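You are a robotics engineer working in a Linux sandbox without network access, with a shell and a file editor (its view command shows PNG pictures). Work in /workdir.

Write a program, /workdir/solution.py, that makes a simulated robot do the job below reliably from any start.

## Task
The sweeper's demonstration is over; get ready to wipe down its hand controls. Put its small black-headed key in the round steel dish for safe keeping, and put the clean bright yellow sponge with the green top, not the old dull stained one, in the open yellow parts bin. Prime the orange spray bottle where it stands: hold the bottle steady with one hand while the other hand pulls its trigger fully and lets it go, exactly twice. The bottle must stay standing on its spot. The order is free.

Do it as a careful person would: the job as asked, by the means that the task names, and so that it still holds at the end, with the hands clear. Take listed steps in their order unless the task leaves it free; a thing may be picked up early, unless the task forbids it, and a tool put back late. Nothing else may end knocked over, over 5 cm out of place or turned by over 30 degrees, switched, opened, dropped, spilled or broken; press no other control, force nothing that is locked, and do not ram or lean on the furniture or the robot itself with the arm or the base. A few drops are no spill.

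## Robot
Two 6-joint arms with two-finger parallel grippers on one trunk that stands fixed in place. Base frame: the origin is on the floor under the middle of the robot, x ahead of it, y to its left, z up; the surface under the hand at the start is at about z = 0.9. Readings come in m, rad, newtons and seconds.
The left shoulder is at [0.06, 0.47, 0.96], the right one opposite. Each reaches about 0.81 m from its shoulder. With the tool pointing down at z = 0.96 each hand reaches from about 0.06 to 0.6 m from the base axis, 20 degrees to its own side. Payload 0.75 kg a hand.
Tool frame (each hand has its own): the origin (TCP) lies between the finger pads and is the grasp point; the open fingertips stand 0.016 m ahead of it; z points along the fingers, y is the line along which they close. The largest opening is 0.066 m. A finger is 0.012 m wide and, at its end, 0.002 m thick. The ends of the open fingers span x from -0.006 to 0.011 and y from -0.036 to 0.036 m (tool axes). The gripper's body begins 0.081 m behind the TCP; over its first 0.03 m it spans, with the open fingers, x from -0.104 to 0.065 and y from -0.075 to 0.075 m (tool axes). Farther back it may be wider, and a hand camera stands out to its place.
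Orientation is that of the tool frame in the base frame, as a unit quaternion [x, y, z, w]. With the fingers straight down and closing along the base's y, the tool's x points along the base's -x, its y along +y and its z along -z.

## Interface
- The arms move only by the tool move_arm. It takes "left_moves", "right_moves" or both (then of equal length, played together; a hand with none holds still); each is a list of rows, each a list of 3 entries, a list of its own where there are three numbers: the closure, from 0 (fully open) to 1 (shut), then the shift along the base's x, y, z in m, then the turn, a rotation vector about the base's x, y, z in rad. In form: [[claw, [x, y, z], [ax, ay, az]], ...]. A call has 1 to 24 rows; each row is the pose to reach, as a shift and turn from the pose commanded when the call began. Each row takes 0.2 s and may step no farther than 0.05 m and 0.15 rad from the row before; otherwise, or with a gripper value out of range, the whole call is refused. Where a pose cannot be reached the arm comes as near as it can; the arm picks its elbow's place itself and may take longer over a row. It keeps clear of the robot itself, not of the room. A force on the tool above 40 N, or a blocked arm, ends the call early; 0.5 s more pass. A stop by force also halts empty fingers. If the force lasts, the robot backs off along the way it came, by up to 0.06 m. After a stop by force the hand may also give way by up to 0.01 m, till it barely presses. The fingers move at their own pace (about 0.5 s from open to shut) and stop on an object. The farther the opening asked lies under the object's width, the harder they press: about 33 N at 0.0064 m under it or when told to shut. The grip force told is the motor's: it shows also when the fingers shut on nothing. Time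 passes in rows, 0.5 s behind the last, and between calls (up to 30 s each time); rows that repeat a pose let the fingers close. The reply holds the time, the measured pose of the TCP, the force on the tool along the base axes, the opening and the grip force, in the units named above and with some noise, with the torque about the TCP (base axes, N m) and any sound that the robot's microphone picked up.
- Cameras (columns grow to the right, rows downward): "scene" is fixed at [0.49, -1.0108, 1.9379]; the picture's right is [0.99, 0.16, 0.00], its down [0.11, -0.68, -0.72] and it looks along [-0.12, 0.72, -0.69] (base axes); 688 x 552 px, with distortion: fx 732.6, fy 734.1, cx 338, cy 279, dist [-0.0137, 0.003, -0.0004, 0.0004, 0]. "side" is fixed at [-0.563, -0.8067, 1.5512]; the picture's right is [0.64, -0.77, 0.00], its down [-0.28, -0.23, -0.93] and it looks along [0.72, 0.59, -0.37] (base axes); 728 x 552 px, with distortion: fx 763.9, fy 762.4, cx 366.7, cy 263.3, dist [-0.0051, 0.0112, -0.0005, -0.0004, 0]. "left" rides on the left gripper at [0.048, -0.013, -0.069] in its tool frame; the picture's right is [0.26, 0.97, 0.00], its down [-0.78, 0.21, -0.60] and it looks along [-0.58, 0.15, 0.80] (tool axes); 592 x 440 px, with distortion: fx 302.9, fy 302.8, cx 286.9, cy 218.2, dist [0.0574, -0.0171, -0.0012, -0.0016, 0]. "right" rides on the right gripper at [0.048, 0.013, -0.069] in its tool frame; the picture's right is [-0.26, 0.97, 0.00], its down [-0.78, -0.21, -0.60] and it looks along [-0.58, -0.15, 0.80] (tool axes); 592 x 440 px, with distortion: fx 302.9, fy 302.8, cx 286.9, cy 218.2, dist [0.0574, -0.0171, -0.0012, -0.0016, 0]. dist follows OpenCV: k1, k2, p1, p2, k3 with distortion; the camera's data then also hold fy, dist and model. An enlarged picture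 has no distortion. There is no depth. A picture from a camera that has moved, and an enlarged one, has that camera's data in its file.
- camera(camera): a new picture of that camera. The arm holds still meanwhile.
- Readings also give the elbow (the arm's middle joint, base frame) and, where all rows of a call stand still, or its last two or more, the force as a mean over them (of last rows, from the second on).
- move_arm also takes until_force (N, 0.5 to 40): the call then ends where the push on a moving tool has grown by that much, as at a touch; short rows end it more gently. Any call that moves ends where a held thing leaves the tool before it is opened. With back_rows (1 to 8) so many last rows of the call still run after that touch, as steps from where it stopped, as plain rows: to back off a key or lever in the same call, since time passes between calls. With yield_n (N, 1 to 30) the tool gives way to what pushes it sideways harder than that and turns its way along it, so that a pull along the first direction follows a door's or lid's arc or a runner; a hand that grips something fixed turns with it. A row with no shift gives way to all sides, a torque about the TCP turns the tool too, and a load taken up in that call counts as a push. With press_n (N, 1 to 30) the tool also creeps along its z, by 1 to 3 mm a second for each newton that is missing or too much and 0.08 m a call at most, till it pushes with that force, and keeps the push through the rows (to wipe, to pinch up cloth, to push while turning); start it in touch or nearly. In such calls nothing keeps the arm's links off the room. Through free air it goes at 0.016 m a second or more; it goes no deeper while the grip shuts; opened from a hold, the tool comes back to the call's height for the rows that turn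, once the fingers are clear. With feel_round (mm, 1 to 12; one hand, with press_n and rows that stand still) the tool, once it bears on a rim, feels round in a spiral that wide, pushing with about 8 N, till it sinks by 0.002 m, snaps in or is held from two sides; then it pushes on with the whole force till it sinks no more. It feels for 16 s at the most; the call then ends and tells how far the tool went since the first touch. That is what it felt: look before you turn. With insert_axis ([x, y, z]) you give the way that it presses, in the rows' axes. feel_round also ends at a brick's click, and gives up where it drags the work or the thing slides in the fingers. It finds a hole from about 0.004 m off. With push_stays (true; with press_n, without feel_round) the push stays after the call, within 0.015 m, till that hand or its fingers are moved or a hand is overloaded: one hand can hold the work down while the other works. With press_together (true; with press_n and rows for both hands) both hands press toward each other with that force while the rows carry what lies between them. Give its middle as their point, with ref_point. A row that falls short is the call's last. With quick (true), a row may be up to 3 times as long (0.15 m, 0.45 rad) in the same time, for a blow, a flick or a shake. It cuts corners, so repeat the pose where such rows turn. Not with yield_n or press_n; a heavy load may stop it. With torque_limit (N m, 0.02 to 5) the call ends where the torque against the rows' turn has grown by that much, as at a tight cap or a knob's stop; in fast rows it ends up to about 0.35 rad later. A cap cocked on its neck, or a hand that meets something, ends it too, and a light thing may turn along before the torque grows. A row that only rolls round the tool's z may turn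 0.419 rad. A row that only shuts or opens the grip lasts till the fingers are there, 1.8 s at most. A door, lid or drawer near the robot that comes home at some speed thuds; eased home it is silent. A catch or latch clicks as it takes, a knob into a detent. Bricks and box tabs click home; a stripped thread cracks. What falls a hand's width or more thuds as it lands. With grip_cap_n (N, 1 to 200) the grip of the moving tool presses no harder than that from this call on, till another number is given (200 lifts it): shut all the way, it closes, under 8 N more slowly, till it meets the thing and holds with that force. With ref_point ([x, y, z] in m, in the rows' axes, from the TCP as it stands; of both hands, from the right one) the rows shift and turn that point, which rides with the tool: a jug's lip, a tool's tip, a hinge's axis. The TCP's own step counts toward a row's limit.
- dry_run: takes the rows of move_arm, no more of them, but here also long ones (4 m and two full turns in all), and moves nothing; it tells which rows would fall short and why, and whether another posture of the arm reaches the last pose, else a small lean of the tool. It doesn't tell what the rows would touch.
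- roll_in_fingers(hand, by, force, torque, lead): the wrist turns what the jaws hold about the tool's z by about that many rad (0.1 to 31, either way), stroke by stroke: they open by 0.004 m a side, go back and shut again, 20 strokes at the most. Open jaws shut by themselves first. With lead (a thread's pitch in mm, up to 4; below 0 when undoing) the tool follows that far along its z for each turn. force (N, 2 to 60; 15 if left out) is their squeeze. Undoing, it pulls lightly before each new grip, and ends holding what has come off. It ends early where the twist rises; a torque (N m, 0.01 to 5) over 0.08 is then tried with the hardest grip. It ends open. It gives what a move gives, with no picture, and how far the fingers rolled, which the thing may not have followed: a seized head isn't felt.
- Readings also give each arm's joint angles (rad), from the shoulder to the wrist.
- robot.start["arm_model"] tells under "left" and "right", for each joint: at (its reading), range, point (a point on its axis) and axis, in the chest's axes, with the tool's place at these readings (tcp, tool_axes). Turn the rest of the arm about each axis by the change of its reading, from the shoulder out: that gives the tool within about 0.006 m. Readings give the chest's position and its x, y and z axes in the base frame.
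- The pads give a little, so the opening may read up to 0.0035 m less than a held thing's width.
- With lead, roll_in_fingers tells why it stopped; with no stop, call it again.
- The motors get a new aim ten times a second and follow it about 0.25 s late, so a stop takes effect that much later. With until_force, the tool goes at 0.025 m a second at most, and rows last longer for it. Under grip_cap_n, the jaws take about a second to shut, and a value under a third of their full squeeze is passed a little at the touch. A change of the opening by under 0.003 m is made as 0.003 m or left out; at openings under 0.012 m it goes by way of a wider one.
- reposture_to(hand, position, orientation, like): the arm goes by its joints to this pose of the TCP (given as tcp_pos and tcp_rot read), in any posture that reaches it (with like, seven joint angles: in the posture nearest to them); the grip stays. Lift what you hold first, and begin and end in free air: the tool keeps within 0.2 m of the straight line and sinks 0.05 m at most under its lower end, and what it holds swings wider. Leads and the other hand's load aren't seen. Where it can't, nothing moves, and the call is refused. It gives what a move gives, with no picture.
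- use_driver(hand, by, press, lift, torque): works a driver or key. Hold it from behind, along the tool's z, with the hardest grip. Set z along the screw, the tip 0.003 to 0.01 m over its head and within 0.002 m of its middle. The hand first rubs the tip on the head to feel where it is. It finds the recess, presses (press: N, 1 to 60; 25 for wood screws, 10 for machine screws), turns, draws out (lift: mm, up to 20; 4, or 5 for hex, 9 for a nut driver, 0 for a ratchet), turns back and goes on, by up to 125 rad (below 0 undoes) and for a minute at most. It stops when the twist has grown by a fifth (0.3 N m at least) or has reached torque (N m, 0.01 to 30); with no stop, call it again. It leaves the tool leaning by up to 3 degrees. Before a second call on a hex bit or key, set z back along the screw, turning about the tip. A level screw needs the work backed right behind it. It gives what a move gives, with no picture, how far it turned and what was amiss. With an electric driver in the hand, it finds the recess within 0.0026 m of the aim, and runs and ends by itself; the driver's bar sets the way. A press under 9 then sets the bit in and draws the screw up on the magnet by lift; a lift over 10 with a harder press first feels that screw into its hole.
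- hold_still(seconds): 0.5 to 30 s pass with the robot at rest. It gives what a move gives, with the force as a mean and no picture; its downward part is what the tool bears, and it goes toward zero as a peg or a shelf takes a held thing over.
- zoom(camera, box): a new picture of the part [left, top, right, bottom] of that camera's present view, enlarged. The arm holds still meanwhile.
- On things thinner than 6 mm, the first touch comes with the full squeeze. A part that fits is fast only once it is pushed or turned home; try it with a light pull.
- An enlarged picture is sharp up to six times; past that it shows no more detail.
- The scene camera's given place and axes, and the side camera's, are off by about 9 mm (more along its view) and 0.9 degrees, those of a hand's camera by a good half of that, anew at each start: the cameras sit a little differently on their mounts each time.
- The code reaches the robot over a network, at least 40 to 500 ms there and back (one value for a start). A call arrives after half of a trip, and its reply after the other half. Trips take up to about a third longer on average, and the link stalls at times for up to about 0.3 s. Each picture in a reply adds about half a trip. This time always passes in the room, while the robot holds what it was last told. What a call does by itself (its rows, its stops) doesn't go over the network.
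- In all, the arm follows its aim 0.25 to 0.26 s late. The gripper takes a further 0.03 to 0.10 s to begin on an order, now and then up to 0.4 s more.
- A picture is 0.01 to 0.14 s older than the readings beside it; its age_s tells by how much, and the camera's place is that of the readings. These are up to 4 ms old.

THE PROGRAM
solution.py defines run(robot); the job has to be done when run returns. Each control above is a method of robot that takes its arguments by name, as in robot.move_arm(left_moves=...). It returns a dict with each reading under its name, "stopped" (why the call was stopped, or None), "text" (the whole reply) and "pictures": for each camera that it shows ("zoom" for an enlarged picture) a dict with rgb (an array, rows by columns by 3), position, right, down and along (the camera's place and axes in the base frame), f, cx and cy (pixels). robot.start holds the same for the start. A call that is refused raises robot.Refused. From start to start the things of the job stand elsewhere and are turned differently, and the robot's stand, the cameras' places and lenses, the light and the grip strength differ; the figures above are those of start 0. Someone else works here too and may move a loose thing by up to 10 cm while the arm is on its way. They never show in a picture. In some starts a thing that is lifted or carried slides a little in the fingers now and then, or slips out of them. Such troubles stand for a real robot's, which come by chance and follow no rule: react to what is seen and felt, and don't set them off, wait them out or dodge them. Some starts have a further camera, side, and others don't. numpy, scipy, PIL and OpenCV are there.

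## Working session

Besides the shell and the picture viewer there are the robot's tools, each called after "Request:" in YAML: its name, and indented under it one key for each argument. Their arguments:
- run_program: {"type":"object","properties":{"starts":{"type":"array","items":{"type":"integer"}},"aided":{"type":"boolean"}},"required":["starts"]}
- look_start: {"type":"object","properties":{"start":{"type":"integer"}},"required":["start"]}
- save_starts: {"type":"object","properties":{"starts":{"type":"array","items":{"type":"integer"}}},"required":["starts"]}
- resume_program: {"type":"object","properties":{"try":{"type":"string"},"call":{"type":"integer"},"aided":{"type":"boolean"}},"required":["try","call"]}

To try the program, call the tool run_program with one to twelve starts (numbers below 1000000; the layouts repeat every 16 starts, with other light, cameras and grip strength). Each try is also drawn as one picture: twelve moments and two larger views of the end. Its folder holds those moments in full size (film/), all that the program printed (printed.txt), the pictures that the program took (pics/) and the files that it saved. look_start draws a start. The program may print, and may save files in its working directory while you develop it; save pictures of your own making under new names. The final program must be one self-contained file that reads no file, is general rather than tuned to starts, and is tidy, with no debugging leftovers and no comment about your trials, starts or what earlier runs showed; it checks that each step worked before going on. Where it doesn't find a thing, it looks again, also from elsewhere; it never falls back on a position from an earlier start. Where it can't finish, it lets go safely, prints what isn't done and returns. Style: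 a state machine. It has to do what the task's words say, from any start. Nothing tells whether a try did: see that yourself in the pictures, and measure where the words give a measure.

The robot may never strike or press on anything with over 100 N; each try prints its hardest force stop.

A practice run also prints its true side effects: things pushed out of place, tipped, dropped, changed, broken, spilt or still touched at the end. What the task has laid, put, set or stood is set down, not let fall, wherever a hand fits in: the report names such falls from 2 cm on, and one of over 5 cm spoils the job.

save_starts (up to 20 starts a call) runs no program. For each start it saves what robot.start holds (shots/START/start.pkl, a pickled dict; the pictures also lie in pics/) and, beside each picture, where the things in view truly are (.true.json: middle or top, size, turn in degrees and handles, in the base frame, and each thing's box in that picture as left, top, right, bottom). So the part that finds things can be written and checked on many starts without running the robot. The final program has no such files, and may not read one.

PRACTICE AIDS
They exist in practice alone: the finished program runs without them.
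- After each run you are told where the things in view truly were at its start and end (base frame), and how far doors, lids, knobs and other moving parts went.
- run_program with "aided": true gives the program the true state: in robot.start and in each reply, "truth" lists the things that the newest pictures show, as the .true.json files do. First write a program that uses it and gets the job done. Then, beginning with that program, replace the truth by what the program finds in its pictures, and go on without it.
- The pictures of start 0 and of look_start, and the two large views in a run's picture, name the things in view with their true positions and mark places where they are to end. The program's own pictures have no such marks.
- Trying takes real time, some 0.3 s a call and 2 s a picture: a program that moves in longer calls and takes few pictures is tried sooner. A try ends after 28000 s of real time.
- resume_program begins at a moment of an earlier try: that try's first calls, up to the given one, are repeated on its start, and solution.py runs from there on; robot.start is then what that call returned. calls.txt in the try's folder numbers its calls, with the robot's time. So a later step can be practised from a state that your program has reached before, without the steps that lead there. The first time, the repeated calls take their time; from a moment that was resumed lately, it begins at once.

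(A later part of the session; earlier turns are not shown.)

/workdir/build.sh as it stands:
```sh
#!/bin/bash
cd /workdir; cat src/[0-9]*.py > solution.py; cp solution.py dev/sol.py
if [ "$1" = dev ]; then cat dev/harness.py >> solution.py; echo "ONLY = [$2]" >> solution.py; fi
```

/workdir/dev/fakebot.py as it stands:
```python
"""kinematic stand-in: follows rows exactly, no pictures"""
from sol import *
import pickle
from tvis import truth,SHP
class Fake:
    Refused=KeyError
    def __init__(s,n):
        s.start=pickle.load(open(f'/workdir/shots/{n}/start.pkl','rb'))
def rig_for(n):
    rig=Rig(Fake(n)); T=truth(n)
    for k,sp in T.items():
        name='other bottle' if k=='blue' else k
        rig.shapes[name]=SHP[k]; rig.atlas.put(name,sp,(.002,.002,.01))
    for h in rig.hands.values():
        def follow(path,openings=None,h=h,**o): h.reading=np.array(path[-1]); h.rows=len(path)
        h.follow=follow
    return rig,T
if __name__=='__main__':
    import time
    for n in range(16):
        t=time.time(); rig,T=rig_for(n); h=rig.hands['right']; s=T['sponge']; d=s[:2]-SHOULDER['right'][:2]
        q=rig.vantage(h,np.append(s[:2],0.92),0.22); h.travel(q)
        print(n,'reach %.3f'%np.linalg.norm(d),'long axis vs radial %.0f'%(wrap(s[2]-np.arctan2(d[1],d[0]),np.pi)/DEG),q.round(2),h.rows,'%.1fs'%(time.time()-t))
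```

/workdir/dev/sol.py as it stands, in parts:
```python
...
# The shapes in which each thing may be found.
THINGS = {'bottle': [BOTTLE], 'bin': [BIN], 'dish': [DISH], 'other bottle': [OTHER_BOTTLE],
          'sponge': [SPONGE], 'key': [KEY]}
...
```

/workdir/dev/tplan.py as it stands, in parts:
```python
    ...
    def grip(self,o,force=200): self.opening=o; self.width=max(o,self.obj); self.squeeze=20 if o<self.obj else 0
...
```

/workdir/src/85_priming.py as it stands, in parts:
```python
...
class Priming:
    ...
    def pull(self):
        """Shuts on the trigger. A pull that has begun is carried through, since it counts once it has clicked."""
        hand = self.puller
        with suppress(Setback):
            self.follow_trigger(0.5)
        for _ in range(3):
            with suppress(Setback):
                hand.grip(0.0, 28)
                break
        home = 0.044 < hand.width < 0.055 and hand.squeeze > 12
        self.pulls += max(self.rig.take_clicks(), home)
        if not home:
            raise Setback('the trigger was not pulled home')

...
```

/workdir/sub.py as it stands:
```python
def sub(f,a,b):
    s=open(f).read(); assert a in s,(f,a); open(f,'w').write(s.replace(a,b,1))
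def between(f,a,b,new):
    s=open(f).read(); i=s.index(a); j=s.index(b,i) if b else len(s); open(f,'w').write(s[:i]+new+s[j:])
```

Request:
run_program:
  starts: [4,5,6,7,8,9]

```text
start 4: the program ran to its end; ended at 210 s after 180 calls; force stops 0; side effects: none; picture: runs/020_start4/film.png
truly, at the start (base frame, m): sweeper key middle [0.47, 0.099, 0.903], turned -180.0 degrees; steel parts dish middle [0.518, 0.282, 0.921], turned -136.0 degrees; sponge middle [0.593, -0.181, 0.916]; parts bin middle [0.489, -0.411, 0.962], turned -40.0 degrees; degreaser spray middle [0.546, -0.064, 1.035], turned -176.0 degrees; degreaser spray trigger middle [0.583, -0.062, 1.125], turned to -0.0 degrees (shut 0.0, open 20.0); glass cleaner spray trigger middle [0.686, -0.533, 1.125], turned to -0.0 degrees (shut 0.0, open 20.0)
truly, at the end (base frame, m): sweeper key middle [0.517, 0.282, 0.917], turned -160.0 degrees; steel parts dish middle [0.518, 0.282, 0.921], turned -136.0 degrees; sponge middle [0.503, -0.367, 0.92]; parts bin middle [0.489, -0.411, 0.962], turned -40.0 degrees; degreaser spray middle [0.548, -0.064, 1.035], turned 178.0 degrees; degreaser spray trigger middle [0.585, -0.065, 1.125], turned to -0.0 degrees (shut 0.0, open 20.0); glass cleaner spray trigger middle [0.686, -0.533, 1.125], turned to -0.0 degrees (shut 0.0, open 20.0)
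truly, parts that move: degreaser spray trigger turns from 0 (shut) to 20 (open) degrees: -0 at the start, -0 to 20 on the way, -0 at the end; glass cleaner spray trigger turns from 0 (shut) to 20 (open) degrees: -0 at the start, -0 to -0 on the way, -0 at the end
The job is done.
max force 29 heard [(149, 'click'), (162, 'click')]

start 5: the program ran to its end; ended at 220 s after 171 calls; force stops 0; side effects: none; picture: runs/020_start5/film.png
truly, at the start (base frame, m): sweeper key middle [0.47, 0.149, 0.903], turned -180.0 degrees; steel parts dish middle [0.556, 0.337, 0.921], turned 154.0 degrees; sponge middle [0.474, -0.203, 0.916]; parts bin middle [0.556, -0.416, 0.962], turned -173.0 degrees; degreaser spray middle [0.547, 0.051, 1.035], turned 120.0 degrees; degreaser spray trigger middle [0.565, 0.019, 1.125], turned to -0.0 degrees (shut 0.0, open 20.0); glass cleaner spray trigger middle [0.686, -0.483, 1.125], turned to -0.0 degrees (shut 0.0, open 20.0)
truly, at the end (base frame, m): sweeper key middle [0.554, 0.335, 0.917], turned -149.0 degrees; steel parts dish middle [0.554, 0.337, 0.921], turned 156.0 degrees; sponge middle [0.554, -0.405, 0.92]; parts bin middle [0.556, -0.416, 0.962], turned -173.0 degrees; degreaser spray middle [0.547, 0.048, 1.035], turned 114.0 degrees; degreaser spray trigger middle [0.562, 0.014, 1.125], turned to -0.0 degrees (shut 0.0, open 20.0); glass cleaner spray trigger middle [0.686, -0.483, 1.125], turned to -0.0 degrees (shut 0.0, open 20.0)
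truly, parts that move: degreaser spray trigger turns from 0 (shut) to 20 (open) degrees: -0 at the start, -0 to 19 on the way, -0 at the end; glass cleaner spray trigger turns from 0 (shut) to 20 (open) degrees: -0 at the start, -0 to -0 on the way, -0 at the end
The job is done.
max force 28 heard [(139, 'click'), (155, 'click')]

start 6: the program ran to its end; ended at 285 s after 181 calls; force stops 0; side effects: none; picture: runs/020_start6/film.png
truly, at the start (base frame, m): sweeper key middle [0.47, 0.149, 0.903], turned -180.0 degrees; steel parts dish middle [0.571, 0.182, 0.921], turned 5.0 degrees; sponge middle [0.439, -0.14, 0.916]; parts bin middle [0.51, -0.362, 0.962], turned 95.0 degrees; degreaser spray middle [0.474, 0.035, 1.035], turned -4.0 degrees; degreaser spray trigger middle [0.437, 0.037, 1.125], turned to -0.0 degrees (shut 0.0, open 20.0); glass cleaner spray trigger middle [0.686, -0.483, 1.125], turned to -0.0 degrees (shut 0.0, open 20.0)
truly, at the end (base frame, m): sweeper key middle [0.569, 0.181, 0.917], turned 164.0 degrees; steel parts dish middle [0.571, 0.182, 0.921], turned 5.0 degrees; sponge middle [0.489, -0.374, 0.92]; parts bin middle [0.51, -0.362, 0.962], turned 94.0 degrees; degreaser spray middle [0.474, 0.035, 1.035], turned -4.0 degrees; degreaser spray trigger middle [0.438, 0.038, 1.125], turned to -0.0 degrees (shut 0.0, open 20.0); glass cleaner spray trigger middle [0.686, -0.483, 1.125], turned to -0.0 degrees (shut 0.0, open 20.0)
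truly, parts that move: degreaser spray trigger turns from 0 (shut) to 20 (open) degrees: -0 at the start, -0 to 20 on the way, -0 at the end; glass cleaner spray trigger turns from 0 (shut) to 20 (open) degrees: -0 at the start, -0 to -0 on the way, -0 at the end
PICK: the key is not in the fingers
The job is done.
max force 30 heard [(154, 'click'), (165, 'click')]

start 7: the program ran to its end; ended at 222 s after 195 calls; force stops 0; side effects: none; picture: runs/020_start7/film.png
truly, at the start (base frame, m): sweeper key middle [0.42, 0.199, 0.903], turned -180.0 degrees; steel parts dish middle [0.521, 0.302, 0.921], turned 3.0 degrees; sponge middle [0.491, -0.098, 0.916]; parts bin middle [0.512, -0.345, 0.962], turned 1.0 degrees; degreaser spray middle [0.544, 0.083, 1.035], turned 13.0 degrees; degreaser spray trigger middle [0.508, 0.075, 1.125], turned to -0.0 degrees (shut 0.0, open 20.0); glass cleaner spray trigger middle [0.636, -0.433, 1.125], turned to -0.0 degrees (shut 0.0, open 20.0); glass cleaner spray middle [0.67, -0.42, 1.035], turned 20.0 degrees
truly, at the end (base frame, m): sweeper key middle [0.521, 0.303, 0.917], turned -164.0 degrees; steel parts dish middle [0.521, 0.302, 0.921], turned 3.0 degrees; sponge middle [0.525, -0.381, 0.92]; parts bin middle [0.512, -0.345, 0.962], turned 1.0 degrees; degreaser spray middle [0.545, 0.083, 1.035], turned 19.0 degrees; degreaser spray trigger middle [0.51, 0.071, 1.125], turned to -0.0 degrees (shut 0.0, open 20.0); glass cleaner spray trigger middle [0.636, -0.433, 1.125], turned to -0.0 degrees (shut 0.0, open 20.0); glass cleaner spray middle [0.67, -0.42, 1.035], turned 20.0 degrees
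truly, parts that move: degreaser spray trigger turns from 0 (shut) to 20 (open) degrees: -0 at the start, -0 to 20 on the way, -0 at the end; glass cleaner spray trigger turns from 0 (shut) to 20 (open) degrees: -0 at the start, -0 to -0 on the way, -0 at the end
The job is done.
max force 25 heard [(163, 'click'), (177, 'click')]

start 8: the program ran to its end; ended at 203 s after 187 calls; force stops 0; side effects: none; picture: runs/020_start8/film.png
truly, at the start (base frame, m): sweeper key middle [0.52, 0.149, 0.903], turned -180.0 degrees; steel parts dish middle [0.562, 0.313, 0.921], turned -66.0 degrees; sponge middle [0.49, -0.164, 0.916]; parts bin middle [0.543, -0.396, 0.962], turned -37.0 degrees; degreaser spray middle [0.56, 0.01, 1.035], turned 72.0 degrees; degreaser spray trigger middle [0.549, -0.025, 1.125], turned to -0.0 degrees (shut 0.0, open 20.0); glass cleaner spray trigger middle [0.736, -0.483, 1.125], turned to -0.0 degrees (shut 0.0, open 20.0)
truly, at the end (base frame, m): sweeper key middle [0.561, 0.312, 0.917], turned -164.0 degrees; steel parts dish middle [0.562, 0.313, 0.921], turned -66.0 degrees; sponge middle [0.535, -0.414, 0.92]; parts bin middle [0.543, -0.396, 0.962], turned -37.0 degrees; degreaser spray middle [0.562, 0.009, 1.035], turned 73.0 degrees; degreaser spray trigger middle [0.552, -0.026, 1.125], turned to -0.0 degrees (shut 0.0, open 20.0); glass cleaner spray trigger middle [0.736, -0.483, 1.125], turned to -0.0 degrees (shut 0.0, open 20.0)
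truly, parts that move: degreaser spray trigger turns from 0 (shut) to 20 (open) degrees: -0 at the start, -0 to 20 on the way, -0 at the end; glass cleaner spray trigger turns from 0 (shut) to 20 (open) degrees: -0 at the start, -0 to -0 on the way, -0 at the end
The job is done.
max force 30 heard [(160, 'click'), (171, 'click')]

start 9: the program ran to its end; ended at 264 s after 195 calls; force stops 0; side effects: none; picture: runs/020_start9/film.png
truly, at the start (base frame, m): sweeper key middle [0.37, 0.199, 0.903], turned -180.0 degrees; steel parts dish middle [0.413, 0.364, 0.921], turned -42.0 degrees; sponge middle [0.499, -0.07, 0.916]; parts bin middle [0.406, -0.284, 0.962], turned 70.0 degrees; degreaser spray middle [0.365, 0.039, 1.035], turned 153.0 degrees; degreaser spray trigger middle [0.398, 0.022, 1.125], turned to -0.0 degrees (shut 0.0, open 20.0); glass cleaner spray trigger middle [0.586, -0.433, 1.125], turned to -0.0 degrees (shut 0.0, open 20.0); glass cleaner spray middle [0.62, -0.42, 1.035], turned 20.0 degrees
truly, at the end (base frame, m): sweeper key middle [0.409, 0.361, 0.917], turned -150.0 degrees; steel parts dish middle [0.412, 0.364, 0.921], turned -42.0 degrees; sponge middle [0.453, -0.302, 0.92]; parts bin middle [0.406, -0.284, 0.962], turned 70.0 degrees; degreaser spray middle [0.366, 0.039, 1.035], turned 150.0 degrees; degreaser spray trigger middle [0.398, 0.021, 1.125], turned to -0.0 degrees (shut 0.0, open 20.0); glass cleaner spray trigger middle [0.586, -0.433, 1.125], turned to -0.0 degrees (shut 0.0, open 20.0); glass cleaner spray middle [0.62, -0.42, 1.035], turned 20.0 degrees
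truly, parts that move: degreaser spray trigger turns from 0 (shut) to 20 (open) degrees: -0 at the start, -0 to 20 on the way, -0 at the end; glass cleaner spray trigger turns from 0 (shut) to 20 (open) degrees: -0 at the start, -0 to -0 on the way, -0 at the end
PICK: the key is not to be seen
The job is done.
max force 23 heard [(164, 'click'), (177, 'click')]
```

```bash
cd /workdir && cat > tr.sh <<'E'
#!/bin/bash
# tr.sh run from to : trace lines between two call numbers (fixtures seen by fixed cameras left out)
awk -v a=$2 -v b=$3 '/^  #/{n=substr($1,2)+0; fx=($3=="scene"||$3=="side")} /^==/{fx=0} n>=a && n<=b && !(fx && /^ +\(?(bin|dish|bottle)\?? / && !/GATED|NEW|, [0-9]+\]/)' runs/$1/trace.txt | grep -v "other bottle" | cut -c1-${4:-150}
E
grep -n "^==\|!!" runs/020_start6/trace.txt | head -12 | tr '\n' ';'; echo; ./tr.sh 020_start6 17 45
```

```text
1:== SURVEY NoneType at call 0, 0 s;11:== CALIBRATE NoneType at call 0, 0 s;24:== CHOOSE NoneType at call 8, 9 s;25:== FIND KeyErrand at call 8, 9 s;55:== PICK KeyErrand at call 17, 19 s;83:!! setback;84:== RECOVER KeyErrand at call 28, 41 s;87:== CHOOSE KeyErrand at call 30, 44 s;88:== FIND KeyErrand at call 30, 44 s;123:== PICK KeyErrand at call 39, 53 s;144:== CARRY KeyErrand at call 48, 67 s;160:== SET_DOWN KeyErrand at call 53, 72 s;
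  #17 camera left
     key 0.97 1.00 235 [2.5 -2.1 -4.3|-0.1 -0.3 2.6] at 0.471 0.163 -88 chi [2]
     dish 0.97 0.73 475 [-2.4 -1.3 -0.1|0.1 -0.1 -0.1] at 0.567 0.184 0 chi [0]
== PICK KeyErrand at call 17, 19 s
     plan left cost 4.05 own 2.57 clear [10. 11. 31.] q [-0.77  0.55  1.28  0.3   1.28  1.33] 0.7s
  #18 l 2 rows tcp [0.456 0.172 1.004] w 44.0 g 0 F 8 q [-0.58  0.43  1.16 -0.18  1.48 -0.97]  
  #19 l 16 rows tcp [0.447 0.175 1.088] w 44.0 g 0 F 24 q [-0.69  0.22  1.23  0.09  1.36  0.25]  
  #20 camera scene
     sponge 0.98 1.00 318 [0.1 -0.1 0.5|-0.0 -0.0 0.2] at 0.437 -0.136 154 chi [0]
     key 0.92 1.00 72 [-1.9 0.3 0.1|-0.0 0.0 -1.8] at 0.467 0.165 -91 chi [0]
  #21 l 17 rows tcp [0.464 0.153 0.972] w 44.0 g 0 F 16 q [-0.77  0.44  1.28  0.29  1.27  1.33]  
  #22 camera scene
     sponge 0.98 1.00 318 [0.1 -0.1 0.4|-0.0 -0.0 0.0] at 0.437 -0.136 154 chi [0]
     key 0.89 0.84 58 [-1.4 -0.4 0.1|-0.0 0.0 -1.8] at 0.467 0.164 -92 chi [0]
  #23 camera left
     key 0.95 1.00 269 [0.7 -0.2 -0.2|0.1 -0.0 0.3] at 0.469 0.164 -90 chi [0]
     dish 0.97 0.26 415 [-0.8 -0.8 -0.2|0.1 0.0 -0.2] at 0.567 0.184 0 chi [0]
  #24 l 4 rows tcp [0.465 0.151 0.933] w 44.0 g 0 F 22 q [-0.78  0.52  1.27  0.3   1.26  1.31]  
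     settle miss (tool) [ 1.4 -1.1 -2.8]
  #25 camera left
     key 0.96 1.00 347 [0.1 0.0 -0.9|0.0 -0.1 0.1] at 0.469 0.164 -90 chi [0]
     dish 0.95 0.12 355 [-0.1 -0.2 -0.1|0.0 0.0 -0.3] at 0.567 0.185 0 chi [0]
  #26 l 4 rows tcp [0.464 0.152 0.918] w 44.0 g 0 F 16 q [-0.78  0.55  1.28  0.31  1.25  1.3 ]  
  #27 l 2 rows tcp [0.464 0.152 0.917] w 28.6 g 33 F 8 q [-0.78  0.55  1.29  0.31  1.25  1.3 ]  
  #28 l 5 rows tcp [0.464 0.151 0.951] w 29.5 g 1 F 11 q [-0.78  0.48  1.29  0.31  1.25  1.3 ]  
!! setback
== RECOVER KeyErrand at call 28, 41 s
  #29 l 2 rows tcp [0.464 0.151 0.952] w 66.0 g 0 F 12 q [-0.78  0.48  1.29  0.31  1.25  1.3 ]  
  #30 l 2 rows tcp [0.464 0.151 0.98 ] w 66.0 g 0 F 19 q [-0.78  0.42  1.29  0.31  1.25  1.3 ]  
== CHOOSE KeyErrand at call 30, 44 s
== FIND KeyErrand at call 30, 44 s
     plan left cost 0.30 own 0.21 clear [50.] q [-0.63  0.2   1.23  0.32  1.29  1.43] 0.0s
  #31 l 7 rows tcp [0.494 0.22  1.12 ] w 66.0 g 0 F 9 q [-0.64  0.19  1.22  0.32  1.28  1.4 ]  
  #32 camera scene
     sponge 0.98 1.00 318 [0.1 -0.1 0.4|-0.0 -0.0 0.0] at 0.437 -0.137 154 chi [0]
  #33 camera left
     bottle 0.93 0.54 550 [2.1 -4.8 -2.1|0.3 -0.2 -1.6] at 0.476 0.034 174 chi [1]
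     dish 0.90 1.00 485 [-0.5 3.5 4.5|-0.0 -0.3 -0.1] at 0.567 0.188 0 chi [2]
     (sponge? 0.72 0.29 78 in sight 0.25)
     bin 0.93 0.35 280 [-2.0 -2.4 -1.6|0.1 -0.1 0.8] at 0.508 -0.361 5 chi [0]
  #34 camera left
     inside False
  #35 camera scene
     sponge 0.98 1.00 320 [0.1 -0.1 0.3|-0.0 -0.0 0.1] at 0.437 -0.137 154 chi [1]
  #36 zoom scene
     key NEW 0.86 0.99 270 [0.0 0.0 -0.0|0.0 0.0 0.0] at 0.470 0.161 -93 chi [0]
     plan left cost 0.23 own 0.14 clear [50.] q [-0.73  0.24  1.49  0.22  1.13  1.42] 0.0s
  #37 l 6 rows tcp [0.445 0.174 1.009] w 66.0 g 0 F 8 q [-0.74  0.23  1.48  0.22  1.12  1.4 ]  
  #38 camera scene
     sponge 0.98 1.00 320 [0.2 -0.0 0.3|-0.0 -0.1 0.0] at 0.437 -0.137 154 chi [1]
     key 0.92 1.00 74 [-0.5 -0.4 0.0|-0.0 0.0 -1.4] at 0.470 0.161 -95 chi [0]
  #39 camera left
     key 0.96 1.00 207 [0.8 0.7 -0.5|0.0 0.0 0.3] at 0.471 0.162 -93 chi [0]
     dish 0.95 0.38 420 [-1.5 0.7 0.4|0.1 -0.1 -0.4] at 0.566 0.186 0 chi [0]
     bottle 0.90 0.08 270 [1.8 -2.4 0.0|0.0 -0.0 0.6] at 0.476 0.036 177 chi [1]
     (sponge? 0.10 0.20 24 in sight 0.26)
== PICK KeyErrand at call 39, 53 s
     plan left cost 3.88 own 2.57 clear [11. 13. 26.] q [-0.77  0.55  1.29  0.3   1.26  1.39] 0.8s
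  #40 l 2 rows tcp [0.444 0.174 1.007] w 44.0 g 0 F 5 q [-0.74  0.23  1.49  0.22  1.12  1.4 ]  
  #41 l 2 rows tcp [0.466 0.148 0.976] w 44.0 g 0 F 22 q [-0.78  0.43  1.28  0.3   1.24  1.36]  
  #42 camera scene
     sponge 0.98 1.00 318 [0.1 -0.1 0.3|-0.0 -0.0 0.0] at 0.437 -0.137 154 chi [0]
     key 0.85 0.88 60 [-0.8 -1.1 0.0|0.0 0.0 -1.2] at 0.470 0.160 -95 chi [0]
  #43 camera left
     dish 0.96 0.28 445 [-0.4 -0.6 -0.6|0.0 0.0 -0.4] at 0.567 0.185 0 chi [0]
     key 0.95 1.00 264 [0.9 0.5 0.3|0.0 -0.0 0.0] at 0.471 0.162 -93 chi [0]
  #44 l 4 rows tcp [0.467 0.149 0.935] w 44.0 g 0 F 23 q [-0.78  0.52  1.27  0.31  1.24  1.36]  
     settle miss (tool) [-0.5 -0.8 -0.3]
  #45 camera left
     key 0.96 1.00 344 [0.2 0.3 -0.4|0.0 -0.0 -0.0] at 0.471 0.162 -94 chi [0]
     dish 0.95 0.12 370 [-0.3 0.0 -0.1|0.0 0.0 -0.4] at 0.567 0.185 -0 chi [0]
```

```bash
cd /workdir && ./tr.sh 020_start9 13 42
```

```text
  #13 camera left
     dish 0.83 0.92 431 [-2.4 -3.5 7.5|-0.5 -0.2 0.7] at 0.412 0.363 -0 chi [1]
  #14 camera left
     inside False
  #15 camera scene
     sponge 0.99 1.00 312 [0.1 0.1 -0.4|-0.1 -0.1 0.1] at 0.499 -0.068 141 chi [0]
  #16 zoom scene
     key NEW 0.70 1.00 198 [0.0 0.0 -0.0|0.0 0.0 0.0] at 0.371 0.215 -90 chi [0]
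     plan left cost 0.16 own 0.15 clear [50.] q [-0.69  0.09  1.62 -0.    1.43 -0.  ] 0.0s
  #17 l 7 rows tcp [0.347 0.226 1.009] w 66.0 g 0 F 6 q [-0.67  0.1   1.61 -0.07  1.48  0.02]  
  #18 camera scene
     sponge 0.99 1.00 312 [0.1 0.0 -0.3|-0.1 -0.1 0.0] at 0.499 -0.068 141 chi [0]
     key 0.62 1.00 69 [-0.6 -0.3 -0.0|-0.0 -0.0 -1.3] at 0.371 0.215 -92 chi [0]
  #19 camera left
     key 0.99 1.00 219 [5.0 2.6 -1.9|0.0 0.0 1.5] at 0.376 0.218 -89 chi [1]
     dish 0.80 0.22 220 [0.9 0.1 -0.1|-0.0 0.0 0.7] at 0.416 0.365 0 chi [0]
     (sponge? 0.32 0.43 99 in sight 0.50)
== PICK KeyErrand at call 19, 19 s
     plan left cost 0.06 own 0.00 clear [30. 43. 50.] q [-0.69  0.25  1.73 -0.    1.17  0.88] 0.0s
  #20 l 2 rows tcp [0.346 0.225 1.007] w 43.9 g 0 F 4 q [-0.67  0.11  1.62 -0.06  1.48  0.02]  
  #21 l 9 rows tcp [0.367 0.213 0.974] w 43.9 g 0 F 8 q [-0.67  0.11  1.73 -0.07  1.21  0.91]  
  #22 camera scene
     sponge 0.99 1.00 312 [0.1 -0.1 -0.3|-0.1 -0.1 0.0] at 0.500 -0.069 141 chi [0]
     key 0.61 1.00 68 [-1.2 -1.0 -0.0|-0.0 -0.0 -1.5] at 0.371 0.214 -91 chi [0]
  #23 camera left
     key 0.93 1.00 268 [0.2 1.8 -1.1|0.1 0.0 0.6] at 0.372 0.217 -89 chi [0]
     (sponge? 0.03 0.90 97 in sight 0.81)
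     (bin? None in sight 0.38)
  #24 l 4 rows tcp [0.368 0.215 0.932] w 43.9 g 0 F 6 q [-0.66  0.22  1.73 -0.06  1.21  0.91]  
     settle miss (tool) [-0.1 -0.3 -3.6]
  #25 camera left
     (key? None in sight 1.00)
!! setback
== RECOVER KeyErrand at call 25, 27 s
  #26 l 2 rows tcp [0.368 0.216 0.931] w 66.0 g 0 F 4 q [-0.66  0.22  1.73 -0.06  1.21  0.91]  
  #27 l 3 rows tcp [0.369 0.216 0.976] w 66.0 g 0 F 11 q [-0.66  0.1   1.73 -0.06  1.21  0.91]  
== CHOOSE KeyErrand at call 27, 31 s
== FIND KeyErrand at call 27, 31 s
     plan left cost 0.19 own 0.14 clear [50.] q [-0.33 -0.12  1.49  0.16  1.69  1.03] 0.0s
  #28 l 8 rows tcp [0.371 0.385 1.13 ] w 66.0 g 0 F 8 q [-0.32 -0.14  1.5   0.09  1.73  1.05]  
  #29 camera scene
     sponge 0.99 1.00 312 [0.1 -0.1 -0.3|-0.1 -0.1 0.1] at 0.500 -0.069 141 chi [0]
     (key? None in sight 1.00)
  #30 camera left
     dish 0.93 0.93 476 [-4.5 -1.3 4.0|-0.3 -0.0 0.7] at 0.411 0.363 -0 chi [1]
     (key? None in sight 0.80)
     (bottle? 0.83 0.18 145 in sight 0.24)
     sponge 0.99 1.00 226 [-0.5 -9.1 -0.7|0.0 0.2 -0.6] at 0.499 -0.078 141 chi [1]
     (bin? None in sight 0.17)
  #31 camera left
     inside False
     plan left cost 0.19 own 0.12 clear [42.] q [-0.76  0.04  1.69  0.16  1.33  0.94] 0.0s
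  #32 l 7 rows tcp [0.346 0.236 1.012] w 66.0 g 0 F 6 q [-0.73  0.03  1.7   0.09  1.4   0.96]  
  #33 camera scene
     sponge 0.99 1.00 312 [0.1 0.3 -0.2|-0.1 -0.1 0.0] at 0.500 -0.069 141 chi [0]
     (key? None in sight 1.00)
  #34 camera left
     (key? None in sight 1.00)
     key 0.92 1.00 204 [83.4 29.8 -4.8|-0.0 0.3 7.1] at 0.456 0.245 -83 chi [382, 2]
     bottle 0.79 0.15 295 [3.9 -0.2 -0.4|0.0 0.0 -1.4] at 0.368 0.043 -28 chi [1]
     sponge 0.43 0.94 183 [2.6 -2.3 -1.4|0.1 0.2 -0.3] at 0.503 -0.072 141 chi [0]
     plan left cost 0.16 own 0.10 clear [50.] q [-0.59  0.22  1.46  0.16  1.38  0.96] 0.0s
  #35 l 4 rows tcp [0.432 0.256 1.002] w 66.0 g 0 F 18 q [-0.56  0.24  1.45  0.08  1.44  0.99]  
  #36 camera scene
     sponge 0.99 1.00 312 [-0.1 0.4 -0.2|-0.1 -0.1 0.1] at 0.500 -0.069 141 chi [0]
     key 0.66 1.00 69 [2.1 -1.7 -0.1|-0.0 -0.0 -1.1] at 0.455 0.243 -84 chi [0]
  #37 camera side
     key 0.60 1.00 80 [1.6 -3.6 -0.1|0.0 -0.0 -1.2] at 0.455 0.241 -84 chi [0]
     sponge 0.94 1.00 212 [-0.4 0.3 -0.8|0.1 -0.1 -0.4] at 0.500 -0.070 141 chi [0]
  #38 camera left
     dish 0.95 0.05 180 [1.0 -1.8 0.2|0.0 -0.0 0.6] at 0.417 0.364 0 chi [0]
     key 0.97 1.00 214 [-0.0 -0.2 0.6|0.0 0.0 0.0] at 0.455 0.244 -83 chi [0]
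     sponge 0.98 0.35 118 [0.5 -2.3 0.7|-0.1 -0.0 -0.0] at 0.501 -0.072 141 chi [0]
== PICK KeyErrand at call 38, 40 s
     plan left cost 0.06 own 0.00 clear [40. 47. 50.] q [-0.52  0.41  1.47 -0.    1.26  0.94] 0.0s
  #39 l 2 rows tcp [0.433 0.257 1.002] w 43.9 g 0 F 3 q [-0.56  0.24  1.45  0.08  1.44  0.99]  
  #40 l 2 rows tcp [0.45  0.244 0.97 ] w 43.9 g 0 F 7 q [-0.49  0.3   1.46 -0.08  1.32  0.97]  
  #41 camera scene
     sponge 0.99 1.00 311 [0.1 0.4 -0.2|-0.1 -0.1 0.0] at 0.501 -0.070 141 chi [0]
     key 0.64 1.00 70 [1.0 -0.9 -0.1|-0.0 -0.0 -0.6] at 0.456 0.243 -84 chi [0]
  #42 camera side
     (key? 0.55 0.94 66 in sight 0.95)
     sponge 0.94 1.00 212 [-0.4 0.3 -0.6|0.1 -0.1 -0.4] at 0.500 -0.070 141 chi [0]
```

```bash
cd /workdir && for r in runs/020_*; do echo $r $(awk '/== PULL/{p=1} /== RELEASE/{p=0} p && /^  #/{for(i=1;i<=NF;i++) if($i=="w") printf "%s/%s ", $(i+1), $(i+3)}' $r/trace.txt); done; ./tr.sh 020_start5 130 158 130 | grep -v "^     [(a-z]* [0-9N]"; grep -n "SET_DOWN Key" runs/020_start5/trace.txt
```

```text
runs/020_start4 66.1/0 50.1/26 66.1/0 50.4/26
runs/020_start5 66.1/0 47.9/24 66.1/0 47.9/24
runs/020_start6 66.0/0 51.9/26 66.0/0 52.1/26
runs/020_start7 65.9/0 51.9/24 65.9/0 51.7/24
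runs/020_start8 66.0/0 50.2/26 66.0/0 50.2/26
runs/020_start9 65.5/0 50.8/24 66.0/1 51.0/25
  #130 r 1 rows tcp [0.539 0.021 1.124] w 66.1 g 0 F 8 q [ 0.7   0.54  1.04  0.84  0.47 -0.9 ]  
  #131 r 1 rows tcp [0.54  0.02  1.126] w 66.1 g 0 F 5 q [ 0.7   0.54  1.04  0.86  0.47 -0.93]  
     settle miss (tool) [ 1.   0.5 -1.5]
  #132 camera right
  #133 r 6 rows tcp [0.555 0.04  1.113] w 66.1 g 0 F 23 q [ 0.71  0.66  0.86  0.71  0.51 -0.75]  
  #134 r 1 rows tcp [0.552 0.043 1.115] w 66.1 g 0 F 21 q [ 0.72  0.66  0.85  0.72  0.51 -0.76]  
  #135 r 1 rows tcp [0.552 0.044 1.116] w 66.1 g 0 F 17 q [ 0.72  0.66  0.85  0.73  0.51 -0.78]  
  #136 r 1 rows tcp [0.555 0.042 1.116] w 66.1 g 0 F 15 q [ 0.71  0.66  0.85  0.73  0.51 -0.78]  
     settle miss (tool) [ 0.5  1.3 -2. ]
  #137 camera right
     settle miss (tool) [ 0.8  0.7 -2. ]
== PULL Priming at call 137, 173 s
  #138 r 1 rows tcp [0.552 0.045 1.115] w 66.1 g 0 F 26 q [ 0.72  0.66  0.85  0.72  0.51 -0.76]  
  #139 r 2 rows tcp [0.55  0.048 1.114] w 47.9 g 24 F 12 q [ 0.72  0.67  0.84  0.72  0.52 -0.75] heard: click 
== RELEASE Priming at call 139, 176 s
  #140 r 2 rows tcp [0.552 0.046 1.114] w 66.1 g 0 F 13 q [ 0.71  0.67  0.84  0.74  0.52 -0.76]  
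  #141 r 1 rows tcp [0.555 0.044 1.114] w 66.1 g 0 F 11 q [ 0.71  0.67  0.84  0.72  0.51 -0.77]  
  #142 r 6 rows tcp [0.543 0.016 1.125] w 66.1 g 0 F 28 q [ 0.69  0.54  1.03  0.8   0.48 -0.87]  
== REACH_TRIGGER Priming at call 142, 181 s
  #143 camera right
  #144 r 1 rows tcp [0.543 0.016 1.124] w 66.1 g 0 F 13 q [ 0.69  0.54  1.03  0.8   0.47 -0.85]  
  #145 r 1 rows tcp [0.539 0.02  1.124] w 66.1 g 0 F 25 q [ 0.7   0.54  1.04  0.8   0.47 -0.85]  
     settle miss (tool) [-0.3 -0.9 -2.2]
  #146 camera right
  #147 r 1 rows tcp [0.538 0.017 1.124] w 66.1 g 0 F 26 q [ 0.71  0.52  1.06  0.76  0.46 -0.83]  
  #148 r 1 rows tcp [0.538 0.018 1.124] w 66.1 g 0 F 27 q [ 0.71  0.52  1.06  0.78  0.45 -0.84]  
  #149 r 1 rows tcp [0.539 0.016 1.126] w 66.1 g 0 F 25 q [ 0.7   0.52  1.06  0.8   0.44 -0.86]  
  #150 r 1 rows tcp [0.54  0.016 1.124] w 66.1 g 0 F 27 q [ 0.7   0.52  1.07  0.78  0.44 -0.84]  
     settle miss (tool) [-0.5  1.   0.7]
  #151 camera right
  #152 r 6 rows tcp [0.553 0.039 1.116] w 66.1 g 0 F 26 q [ 0.72  0.63  0.9   0.65  0.47 -0.7 ]  
     settle miss (tool) [-0.8  0.9  0.4]
  #153 camera right
     settle miss (tool) [-1.   1.   0.2]
== PULL Priming at call 153, 190 s
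  #154 r 1 rows tcp [0.548 0.044 1.116] w 66.1 g 0 F 4 q [ 0.74  0.63  0.89  0.65  0.47 -0.7 ]  
  #155 r 2 rows tcp [0.548 0.044 1.115] w 47.9 g 24 F 13 q [ 0.74  0.64  0.89  0.65  0.47 -0.67] heard: click 
== RELEASE Priming at call 155, 193 s
  #156 r 2 rows tcp [0.549 0.043 1.114] w 65.7 g 0 F 2 q [ 0.73  0.64  0.89  0.64  0.47 -0.66]  
  #157 r 1 rows tcp [0.551 0.042 1.115] w 65.7 g 0 F 4 q [ 0.73  0.64  0.89  0.66  0.47 -0.71]  
  #158 r 5 rows tcp [0.537 0.017 1.125] w 65.7 g 0 F 27 q [ 0.71  0.52  1.06  0.75  0.44 -0.81]  
== LET_GO Priming at call 158, 198 s
105:== SET_DOWN KeyErrand at call 32, 32 s
```

```bash
cd /workdir && grep -n "grip_cap" runs/020_start5/calls.txt | tail -8 | cut -c1-200; sed -n 136,141p runs/020_start5/calls.txt | cut -c1-160; cat > solution.py <<'E'
import numpy as np
from PIL import Image
def show(robot,tag):
    for cam in ('right','scene'):
        r=robot.camera(camera=cam)
        print(tag,cam,[{k:v for k,v in t.items() if k not in('box','name')} for t in r.get('truth',[]) if t['name']=='degreaser spray trigger'])
def run(robot):
    print(robot.start['right_gripper_width'],robot.start['right_grip_force'])
    show(robot,'28')
    r=robot.move_arm(right_moves=[[1,[0,0,0],[0,0,0]]]*2,grip_cap_n=200); print(r['right_gripper_width'],r['right_grip_force'])
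    show(robot,'200')
E
```

```text
136 172.6 s move_arm
137 172.9 s camera
138 174.1 s move_arm
139 175.7 s move_arm
140 177.8 s move_arm
141 178.8 s move_arm
```

Request:
resume_program:
  try: "020_start5"
  call: 139
  aided: true

```text
start 5: the program ran to its end; ended at 178 s after 5 calls; force stops 0; side effects: grease spray is still touched; grease spray trigger is still touched; picture: runs/021_start5/film.png
truly, at the start (base frame, m): sweeper key middle [0.47, 0.149, 0.903], turned -180.0 degrees; steel parts dish middle [0.556, 0.337, 0.921], turned 154.0 degrees; sponge middle [0.474, -0.203, 0.916]; parts bin middle [0.556, -0.416, 0.962], turned -173.0 degrees; degreaser spray middle [0.547, 0.051, 1.035], turned 120.0 degrees; degreaser spray trigger middle [0.565, 0.019, 1.125], turned to -0.0 degrees (shut 0.0, open 20.0); glass cleaner spray trigger middle [0.686, -0.483, 1.125], turned to -0.0 degrees (shut 0.0, open 20.0)
truly, at the end (base frame, m): sweeper key middle [0.554, 0.335, 0.917], turned -149.0 degrees; steel parts dish middle [0.554, 0.337, 0.921], turned 156.0 degrees; sponge middle [0.554, -0.405, 0.92]; parts bin middle [0.556, -0.416, 0.962], turned -173.0 degrees; degreaser spray middle [0.548, 0.05, 1.035], turned 117.0 degrees; degreaser spray trigger middle [0.561, 0.024, 1.125], turned to 20.0 degrees (shut 0.0, open 20.0); torch middle [0.73, 0.28, 0.922], turned -90.0 degrees; microfibre cloth middle [0.808, -0.142, 0.903], its own corners [[0.926, -0.028, 0.903], [0.702, -0.023, 0.904], [0.695, -0.249, 0.903], [0.919, -0.254, 0.904]], 100% lying open; spare blue fuse middle [0.897, 0.049, 0.902], turned -160.0 degrees
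truly, parts that move: degreaser spray trigger turns from 0 (shut) to 20 (open) degrees: -0 at the start, -0 to 20 on the way, 20 at the end; glass cleaner spray trigger turns from 0 (shut) to 20 (open) degrees: -0 at the start, -0 to -0 on the way, -0 at the end
0.0479 24.1
28 right [{'centre': [0.561, 0.024, 1.125], 'handles': [[0.563, 0.019, 1.118]], 'moves': 'turns', 'axis': [0.89, 0.45, 0.0], 'pivot': [0.563, 0.021, 1.148], 'now': 18.6, 'shut_open': [0.0, 20.0]}]
28 scene [{'centre': [0.561, 0.024, 1.125], 'handles': [[0.563, 0.019, 1.118]], 'moves': 'turns', 'axis': [0.89, 0.45, 0.0], 'pivot': [0.563, 0.021, 1.148], 'now': 18.6, 'shut_open': [0.0, 20.0]}]
0.0471 31.0
200 right [{'centre': [0.561, 0.024, 1.125], 'handles': [[0.563, 0.02, 1.118]], 'moves': 'turns', 'axis': [0.89, 0.45, 0.0], 'pivot': [0.562, 0.021, 1.148], 'now': 20.0, 'shut_open': [0.0, 20.0]}]
200 scene [{'centre': [0.561, 0.024, 1.125], 'handles': [[0.563, 0.02, 1.118]], 'moves': 'turns', 'axis': [0.89, 0.45, 0.0], 'pivot': [0.563, 0.021, 1.148], 'now': 20.0, 'shut_open': [0.0, 20.0]}]
```

```bash
cd /workdir && python3 - <<'E'
from sub import *
sub('src/85_priming.py',"""        for _ in range(3):
            with suppress(Setback):
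                hand.grip(0.0, 28)
                break
""","""        for force in (20, 200, 200):
            with suppress(Setback):
                hand.grip(0.0, force)
""")
E
./build.sh dev; for r in runs/020_* runs/012_*; do echo -n "$(awk '/== PICK Key/{p=1} /== CARRY/{p=0} p && /^  #/{for(i=1;i<=NF;i++) if($i=="g" && $(i+1)>m) m=$(i+1)} END{print m}' $r/trace.txt) "; done; echo; ./tr.sh 020_start5 27 42 150; cd dev; python3 tplan.py 5 6 7
```

```text
32 34 34 24 33 25 33 30 21 33 
  #27 l 2 rows tcp [0.466 0.165 0.981] w 24.7 g 33 F 8 q [-0.58  0.37  1.35 -0.18  1.19 -2.1 ]  
  #28 camera scene
     sponge 0.99 1.00 196 [0.2 0.2 -0.1|0.0 -0.0 0.1] at 0.465 -0.204 127 chi [0]
     plan left cost 0.14 own 0.02 clear [21. 38. 50.] q [-0.19  0.46  1.38 -0.11  1.22 -2.26] 0.0s
  #29 l 7 rows tcp [0.542 0.349 1.007] w 24.7 g 33 F 22 q [-0.18  0.29  1.39 -0.17  1.18 -2.23]  
  #30 camera scene
     sponge 0.99 1.00 196 [0.1 0.2 -0.1|0.0 -0.0 0.0] at 0.465 -0.204 127 chi [0]
  #31 camera left
     dish 0.99 0.42 465 [-0.6 1.6 2.3|-0.0 -0.1 -0.3] at 0.551 0.343 0 chi [0]
  #32 camera scene
     sponge 0.99 1.00 196 [0.2 0.2 -0.1|0.0 -0.0 0.0] at 0.465 -0.204 127 chi [0]
== SET_DOWN KeyErrand at call 32, 32 s
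  #33 l 6 rows tcp [0.548 0.35  0.944] w 24.7 g 34 F 20 q [-0.18  0.43  1.37 -0.16  1.19 -2.25]  
  #34 l 3 rows tcp [0.547 0.351 0.933] w 24.7 g 33 F 6 q [-0.18  0.45  1.38 -0.16  1.18 -2.24]  
     settle miss (tool) [ 0.5  0.1 -1.2]
  #35 l 2 rows tcp [0.547 0.352 0.933] w 43.7 g 0 F 8 q [-0.18  0.45  1.38 -0.16  1.18 -2.24]  
  #36 l 4 rows tcp [0.545 0.351 1.008] w 43.7 g 0 F 17 q [-0.18  0.3   1.38 -0.16  1.18 -2.24]  
  #37 l 2 rows tcp [0.544 0.351 1.009] w 65.7 g 0 F 22 q [-0.18  0.29  1.39 -0.16  1.18 -2.24]  
== FIND KeyErrand at call 37, 40 s
     plan left cost 0.25 own 0.14 clear [50.] q [-0.36  0.16  1.21  0.04  1.43 -2.2 ] 0.0s
  #38 l 5 rows tcp [0.501 0.306 1.137] w 65.7 g 0 F 10 q [-0.35  0.15  1.18 -0.02  1.42 -2.17]  
  #39 camera scene
     sponge 0.99 1.00 196 [0.1 0.1 -0.1|0.0 -0.0 -0.0] at 0.465 -0.204 127 chi [0]
  #40 camera left
     dish 0.95 1.00 510 [-1.2 -3.0 3.7|0.1 -0.3 -0.4] at 0.550 0.339 -0 chi [1]
  #41 camera left
     inside True
== CHOOSE KeyErrand at call 41, 42 s
  #42 l 10 rows tcp [0.413 0.403 1.213] w 65.7 g 0 F 18 q [-0.16 -0.18  1.31 -0.05  1.57 -1.01]  
5 0.1/0.0 c24 e1.29 0.1/0.0 c21 e1.27 | 0.5/0.4 c21 e1.88 2.3/1.9 c19 e0.89 | pull r az 120 dip 18 cam d; hold az 0 dip 10 z 151 cam u apart 33 e0.88 1.55 w0.49 0.52 4.4s
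6 3.6/2.6 c13 e1.27 0.3/0.1 c18 e0.98 | 0.4/0.3 c21 e1.80 1.6/0.7 c13 e1.54 | pull r az -102 dip 12 cam d; hold az 170 dip -0 z 150 cam d apart 25 e1.36 1.65 w0.54 0.94 4.7s
7 0.1/0.0 c25 e1.56 0.1/0.0 c29 e1.31 | 0.4/0.3 c23 e1.52 1.7/0.8 c13 e1.27 | pull l az 102 dip 12 cam d; hold az -170 dip -0 z 150 cam d apart 23 e1.50 0.91 w0.62 0.63 4.2s
```

```bash
cd /workdir && cat > solution.py <<'E'
import numpy as np
def run(robot):
    out=[]
    for cap in (5,8,11,14,17,20,23,26,200):
        for _ in range(2): r=robot.move_arm(right_moves=[[1,[0,0,0],[0,0,0]]]*2,grip_cap_n=cap)
        c=robot.camera(camera='right')
        out.append((round(r['right_gripper_width']*1000,1),r['right_grip_force'],[t['now'] for t in c['truth'] if t['name']=='degreaser spray trigger'],r.get('heard')))
    print(*out)
E
grep -A2 "== PULL" runs/020_start{4,6,8}/trace.txt | grep click | cut -c1-80
```

```text
runs/020_start4/trace.txt-  #149 r 2 rows tcp [ 0.552 -0.071  1.104] w 50.1 g 26
runs/020_start4/trace.txt-  #162 r 2 rows tcp [ 0.552 -0.071  1.105] w 50.4 g 26
runs/020_start6/trace.txt-  #154 r 2 rows tcp [0.465 0.03  1.115] w 51.9 g 26 F 
runs/020_start6/trace.txt-  #165 r 2 rows tcp [0.465 0.029 1.114] w 52.1 g 26 F 
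runs/020_start8/trace.txt-  #160 r 2 rows tcp [ 0.557 -0.     1.113] w 50.2 g 26
runs/020_start8/trace.txt-  #171 r 2 rows tcp [ 0.557 -0.     1.114] w 50.2 g 26
```

Request:
resume_program:
  try: "020_start5"
  call: 138
  aided: true

```text
start 5: the program ran to its end; ended at 199 s after 27 calls; force stops 0; side effects: grease spray is still touched; grease spray trigger is still touched; picture: runs/022_start5/film.png
truly, at the start (base frame, m): sweeper key middle [0.47, 0.149, 0.903], turned -180.0 degrees; steel parts dish middle [0.556, 0.337, 0.921], turned 154.0 degrees; sponge middle [0.474, -0.203, 0.916]; parts bin middle [0.556, -0.416, 0.962], turned -173.0 degrees; degreaser spray middle [0.547, 0.051, 1.035], turned 120.0 degrees; degreaser spray trigger middle [0.565, 0.019, 1.125], turned to -0.0 degrees (shut 0.0, open 20.0); glass cleaner spray trigger middle [0.686, -0.483, 1.125], turned to -0.0 degrees (shut 0.0, open 20.0)
truly, at the end (base frame, m): sweeper key middle [0.554, 0.335, 0.917], turned -149.0 degrees; steel parts dish middle [0.554, 0.337, 0.921], turned 156.0 degrees; sponge middle [0.554, -0.405, 0.92]; parts bin middle [0.556, -0.416, 0.962], turned -173.0 degrees; degreaser spray middle [0.548, 0.05, 1.035], turned 117.0 degrees; degreaser spray trigger middle [0.561, 0.024, 1.125], turned to 20.0 degrees (shut 0.0, open 20.0); torch middle [0.73, 0.28, 0.922], turned -90.0 degrees; microfibre cloth middle [0.808, -0.142, 0.903], its own corners [[0.926, -0.028, 0.903], [0.702, -0.023, 0.904], [0.695, -0.249, 0.903], [0.919, -0.254, 0.904]], 100% lying open; spare blue fuse middle [0.897, 0.049, 0.902], turned -160.0 degrees
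truly, parts that move: degreaser spray trigger turns from 0 (shut) to 20 (open) degrees: -0 at the start, -0 to 20 on the way, 20 at the end; glass cleaner spray trigger turns from 0 (shut) to 20 (open) degrees: -0 at the start, -0 to -0 on the way, -0 at the end
(56.2, 6.8, [1.0], None) (56.2, 6.8, [1.1], None) (55.5, 9.0, [2.3], None) (54.0, 11.9, [5.7], None) (51.3, 15.1, [11.0], None) (49.0, 18.2, [15.7], None) (49.0, 18.2, [15.8], None) (47.9, 22.3, [18.4], None) (47.1, 30.5, [20.0], None)
```

Request:
resume_program:
  try: "020_start4"
  call: 148
  aided: true

```text
start 4: the program ran to its end; ended at 188 s after 27 calls; force stops 0; side effects: grease spray is still touched; grease spray trigger is still touched; picture: runs/023_start4/film.png
truly, at the start (base frame, m): sweeper key middle [0.47, 0.099, 0.903], turned -180.0 degrees; steel parts dish middle [0.518, 0.282, 0.921], turned -136.0 degrees; sponge middle [0.593, -0.181, 0.916]; parts bin middle [0.489, -0.411, 0.962], turned -40.0 degrees; degreaser spray middle [0.546, -0.064, 1.035], turned -176.0 degrees; degreaser spray trigger middle [0.583, -0.062, 1.125], turned to -0.0 degrees (shut 0.0, open 20.0); glass cleaner spray trigger middle [0.686, -0.533, 1.125], turned to -0.0 degrees (shut 0.0, open 20.0)
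truly, at the end (base frame, m): sweeper key middle [0.517, 0.282, 0.917], turned -160.0 degrees; steel parts dish middle [0.518, 0.282, 0.921], turned -136.0 degrees; sponge middle [0.503, -0.367, 0.92]; parts bin middle [0.489, -0.411, 0.962], turned -40.0 degrees; degreaser spray middle [0.548, -0.063, 1.035], turned -179.0 degrees; degreaser spray trigger middle [0.577, -0.062, 1.125], turned to 20.0 degrees (shut 0.0, open 20.0); microfibre cloth middle [0.808, -0.192, 0.903], its own corners [[0.926, -0.078, 0.903], [0.702, -0.073, 0.904], [0.695, -0.299, 0.903], [0.919, -0.304, 0.904]], 100% lying open; torch middle [0.73, 0.23, 0.922], turned -90.0 degrees; spare blue fuse middle [0.897, -0.001, 0.902], turned -160.0 degrees
truly, parts that move: degreaser spray trigger turns from 0 (shut) to 20 (open) degrees: -0 at the start, -0 to 20 on the way, 20 at the end; glass cleaner spray trigger turns from 0 (shut) to 20 (open) degrees: -0 at the start, -0 to -0 on the way, -0 at the end
(61.6, 3.3, [1.6], None) (60.5, 5.1, [3.6], None) (56.6, 8.5, [9.6], None) (50.7, 11.9, [18.9], None) (49.8, 15.7, [20.0], None) (49.8, 18.9, [20.0], None) (49.8, 18.2, [20.0], None) (49.8, 25.0, [20.0], None) (49.8, 31.8, [20.0], None)
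```

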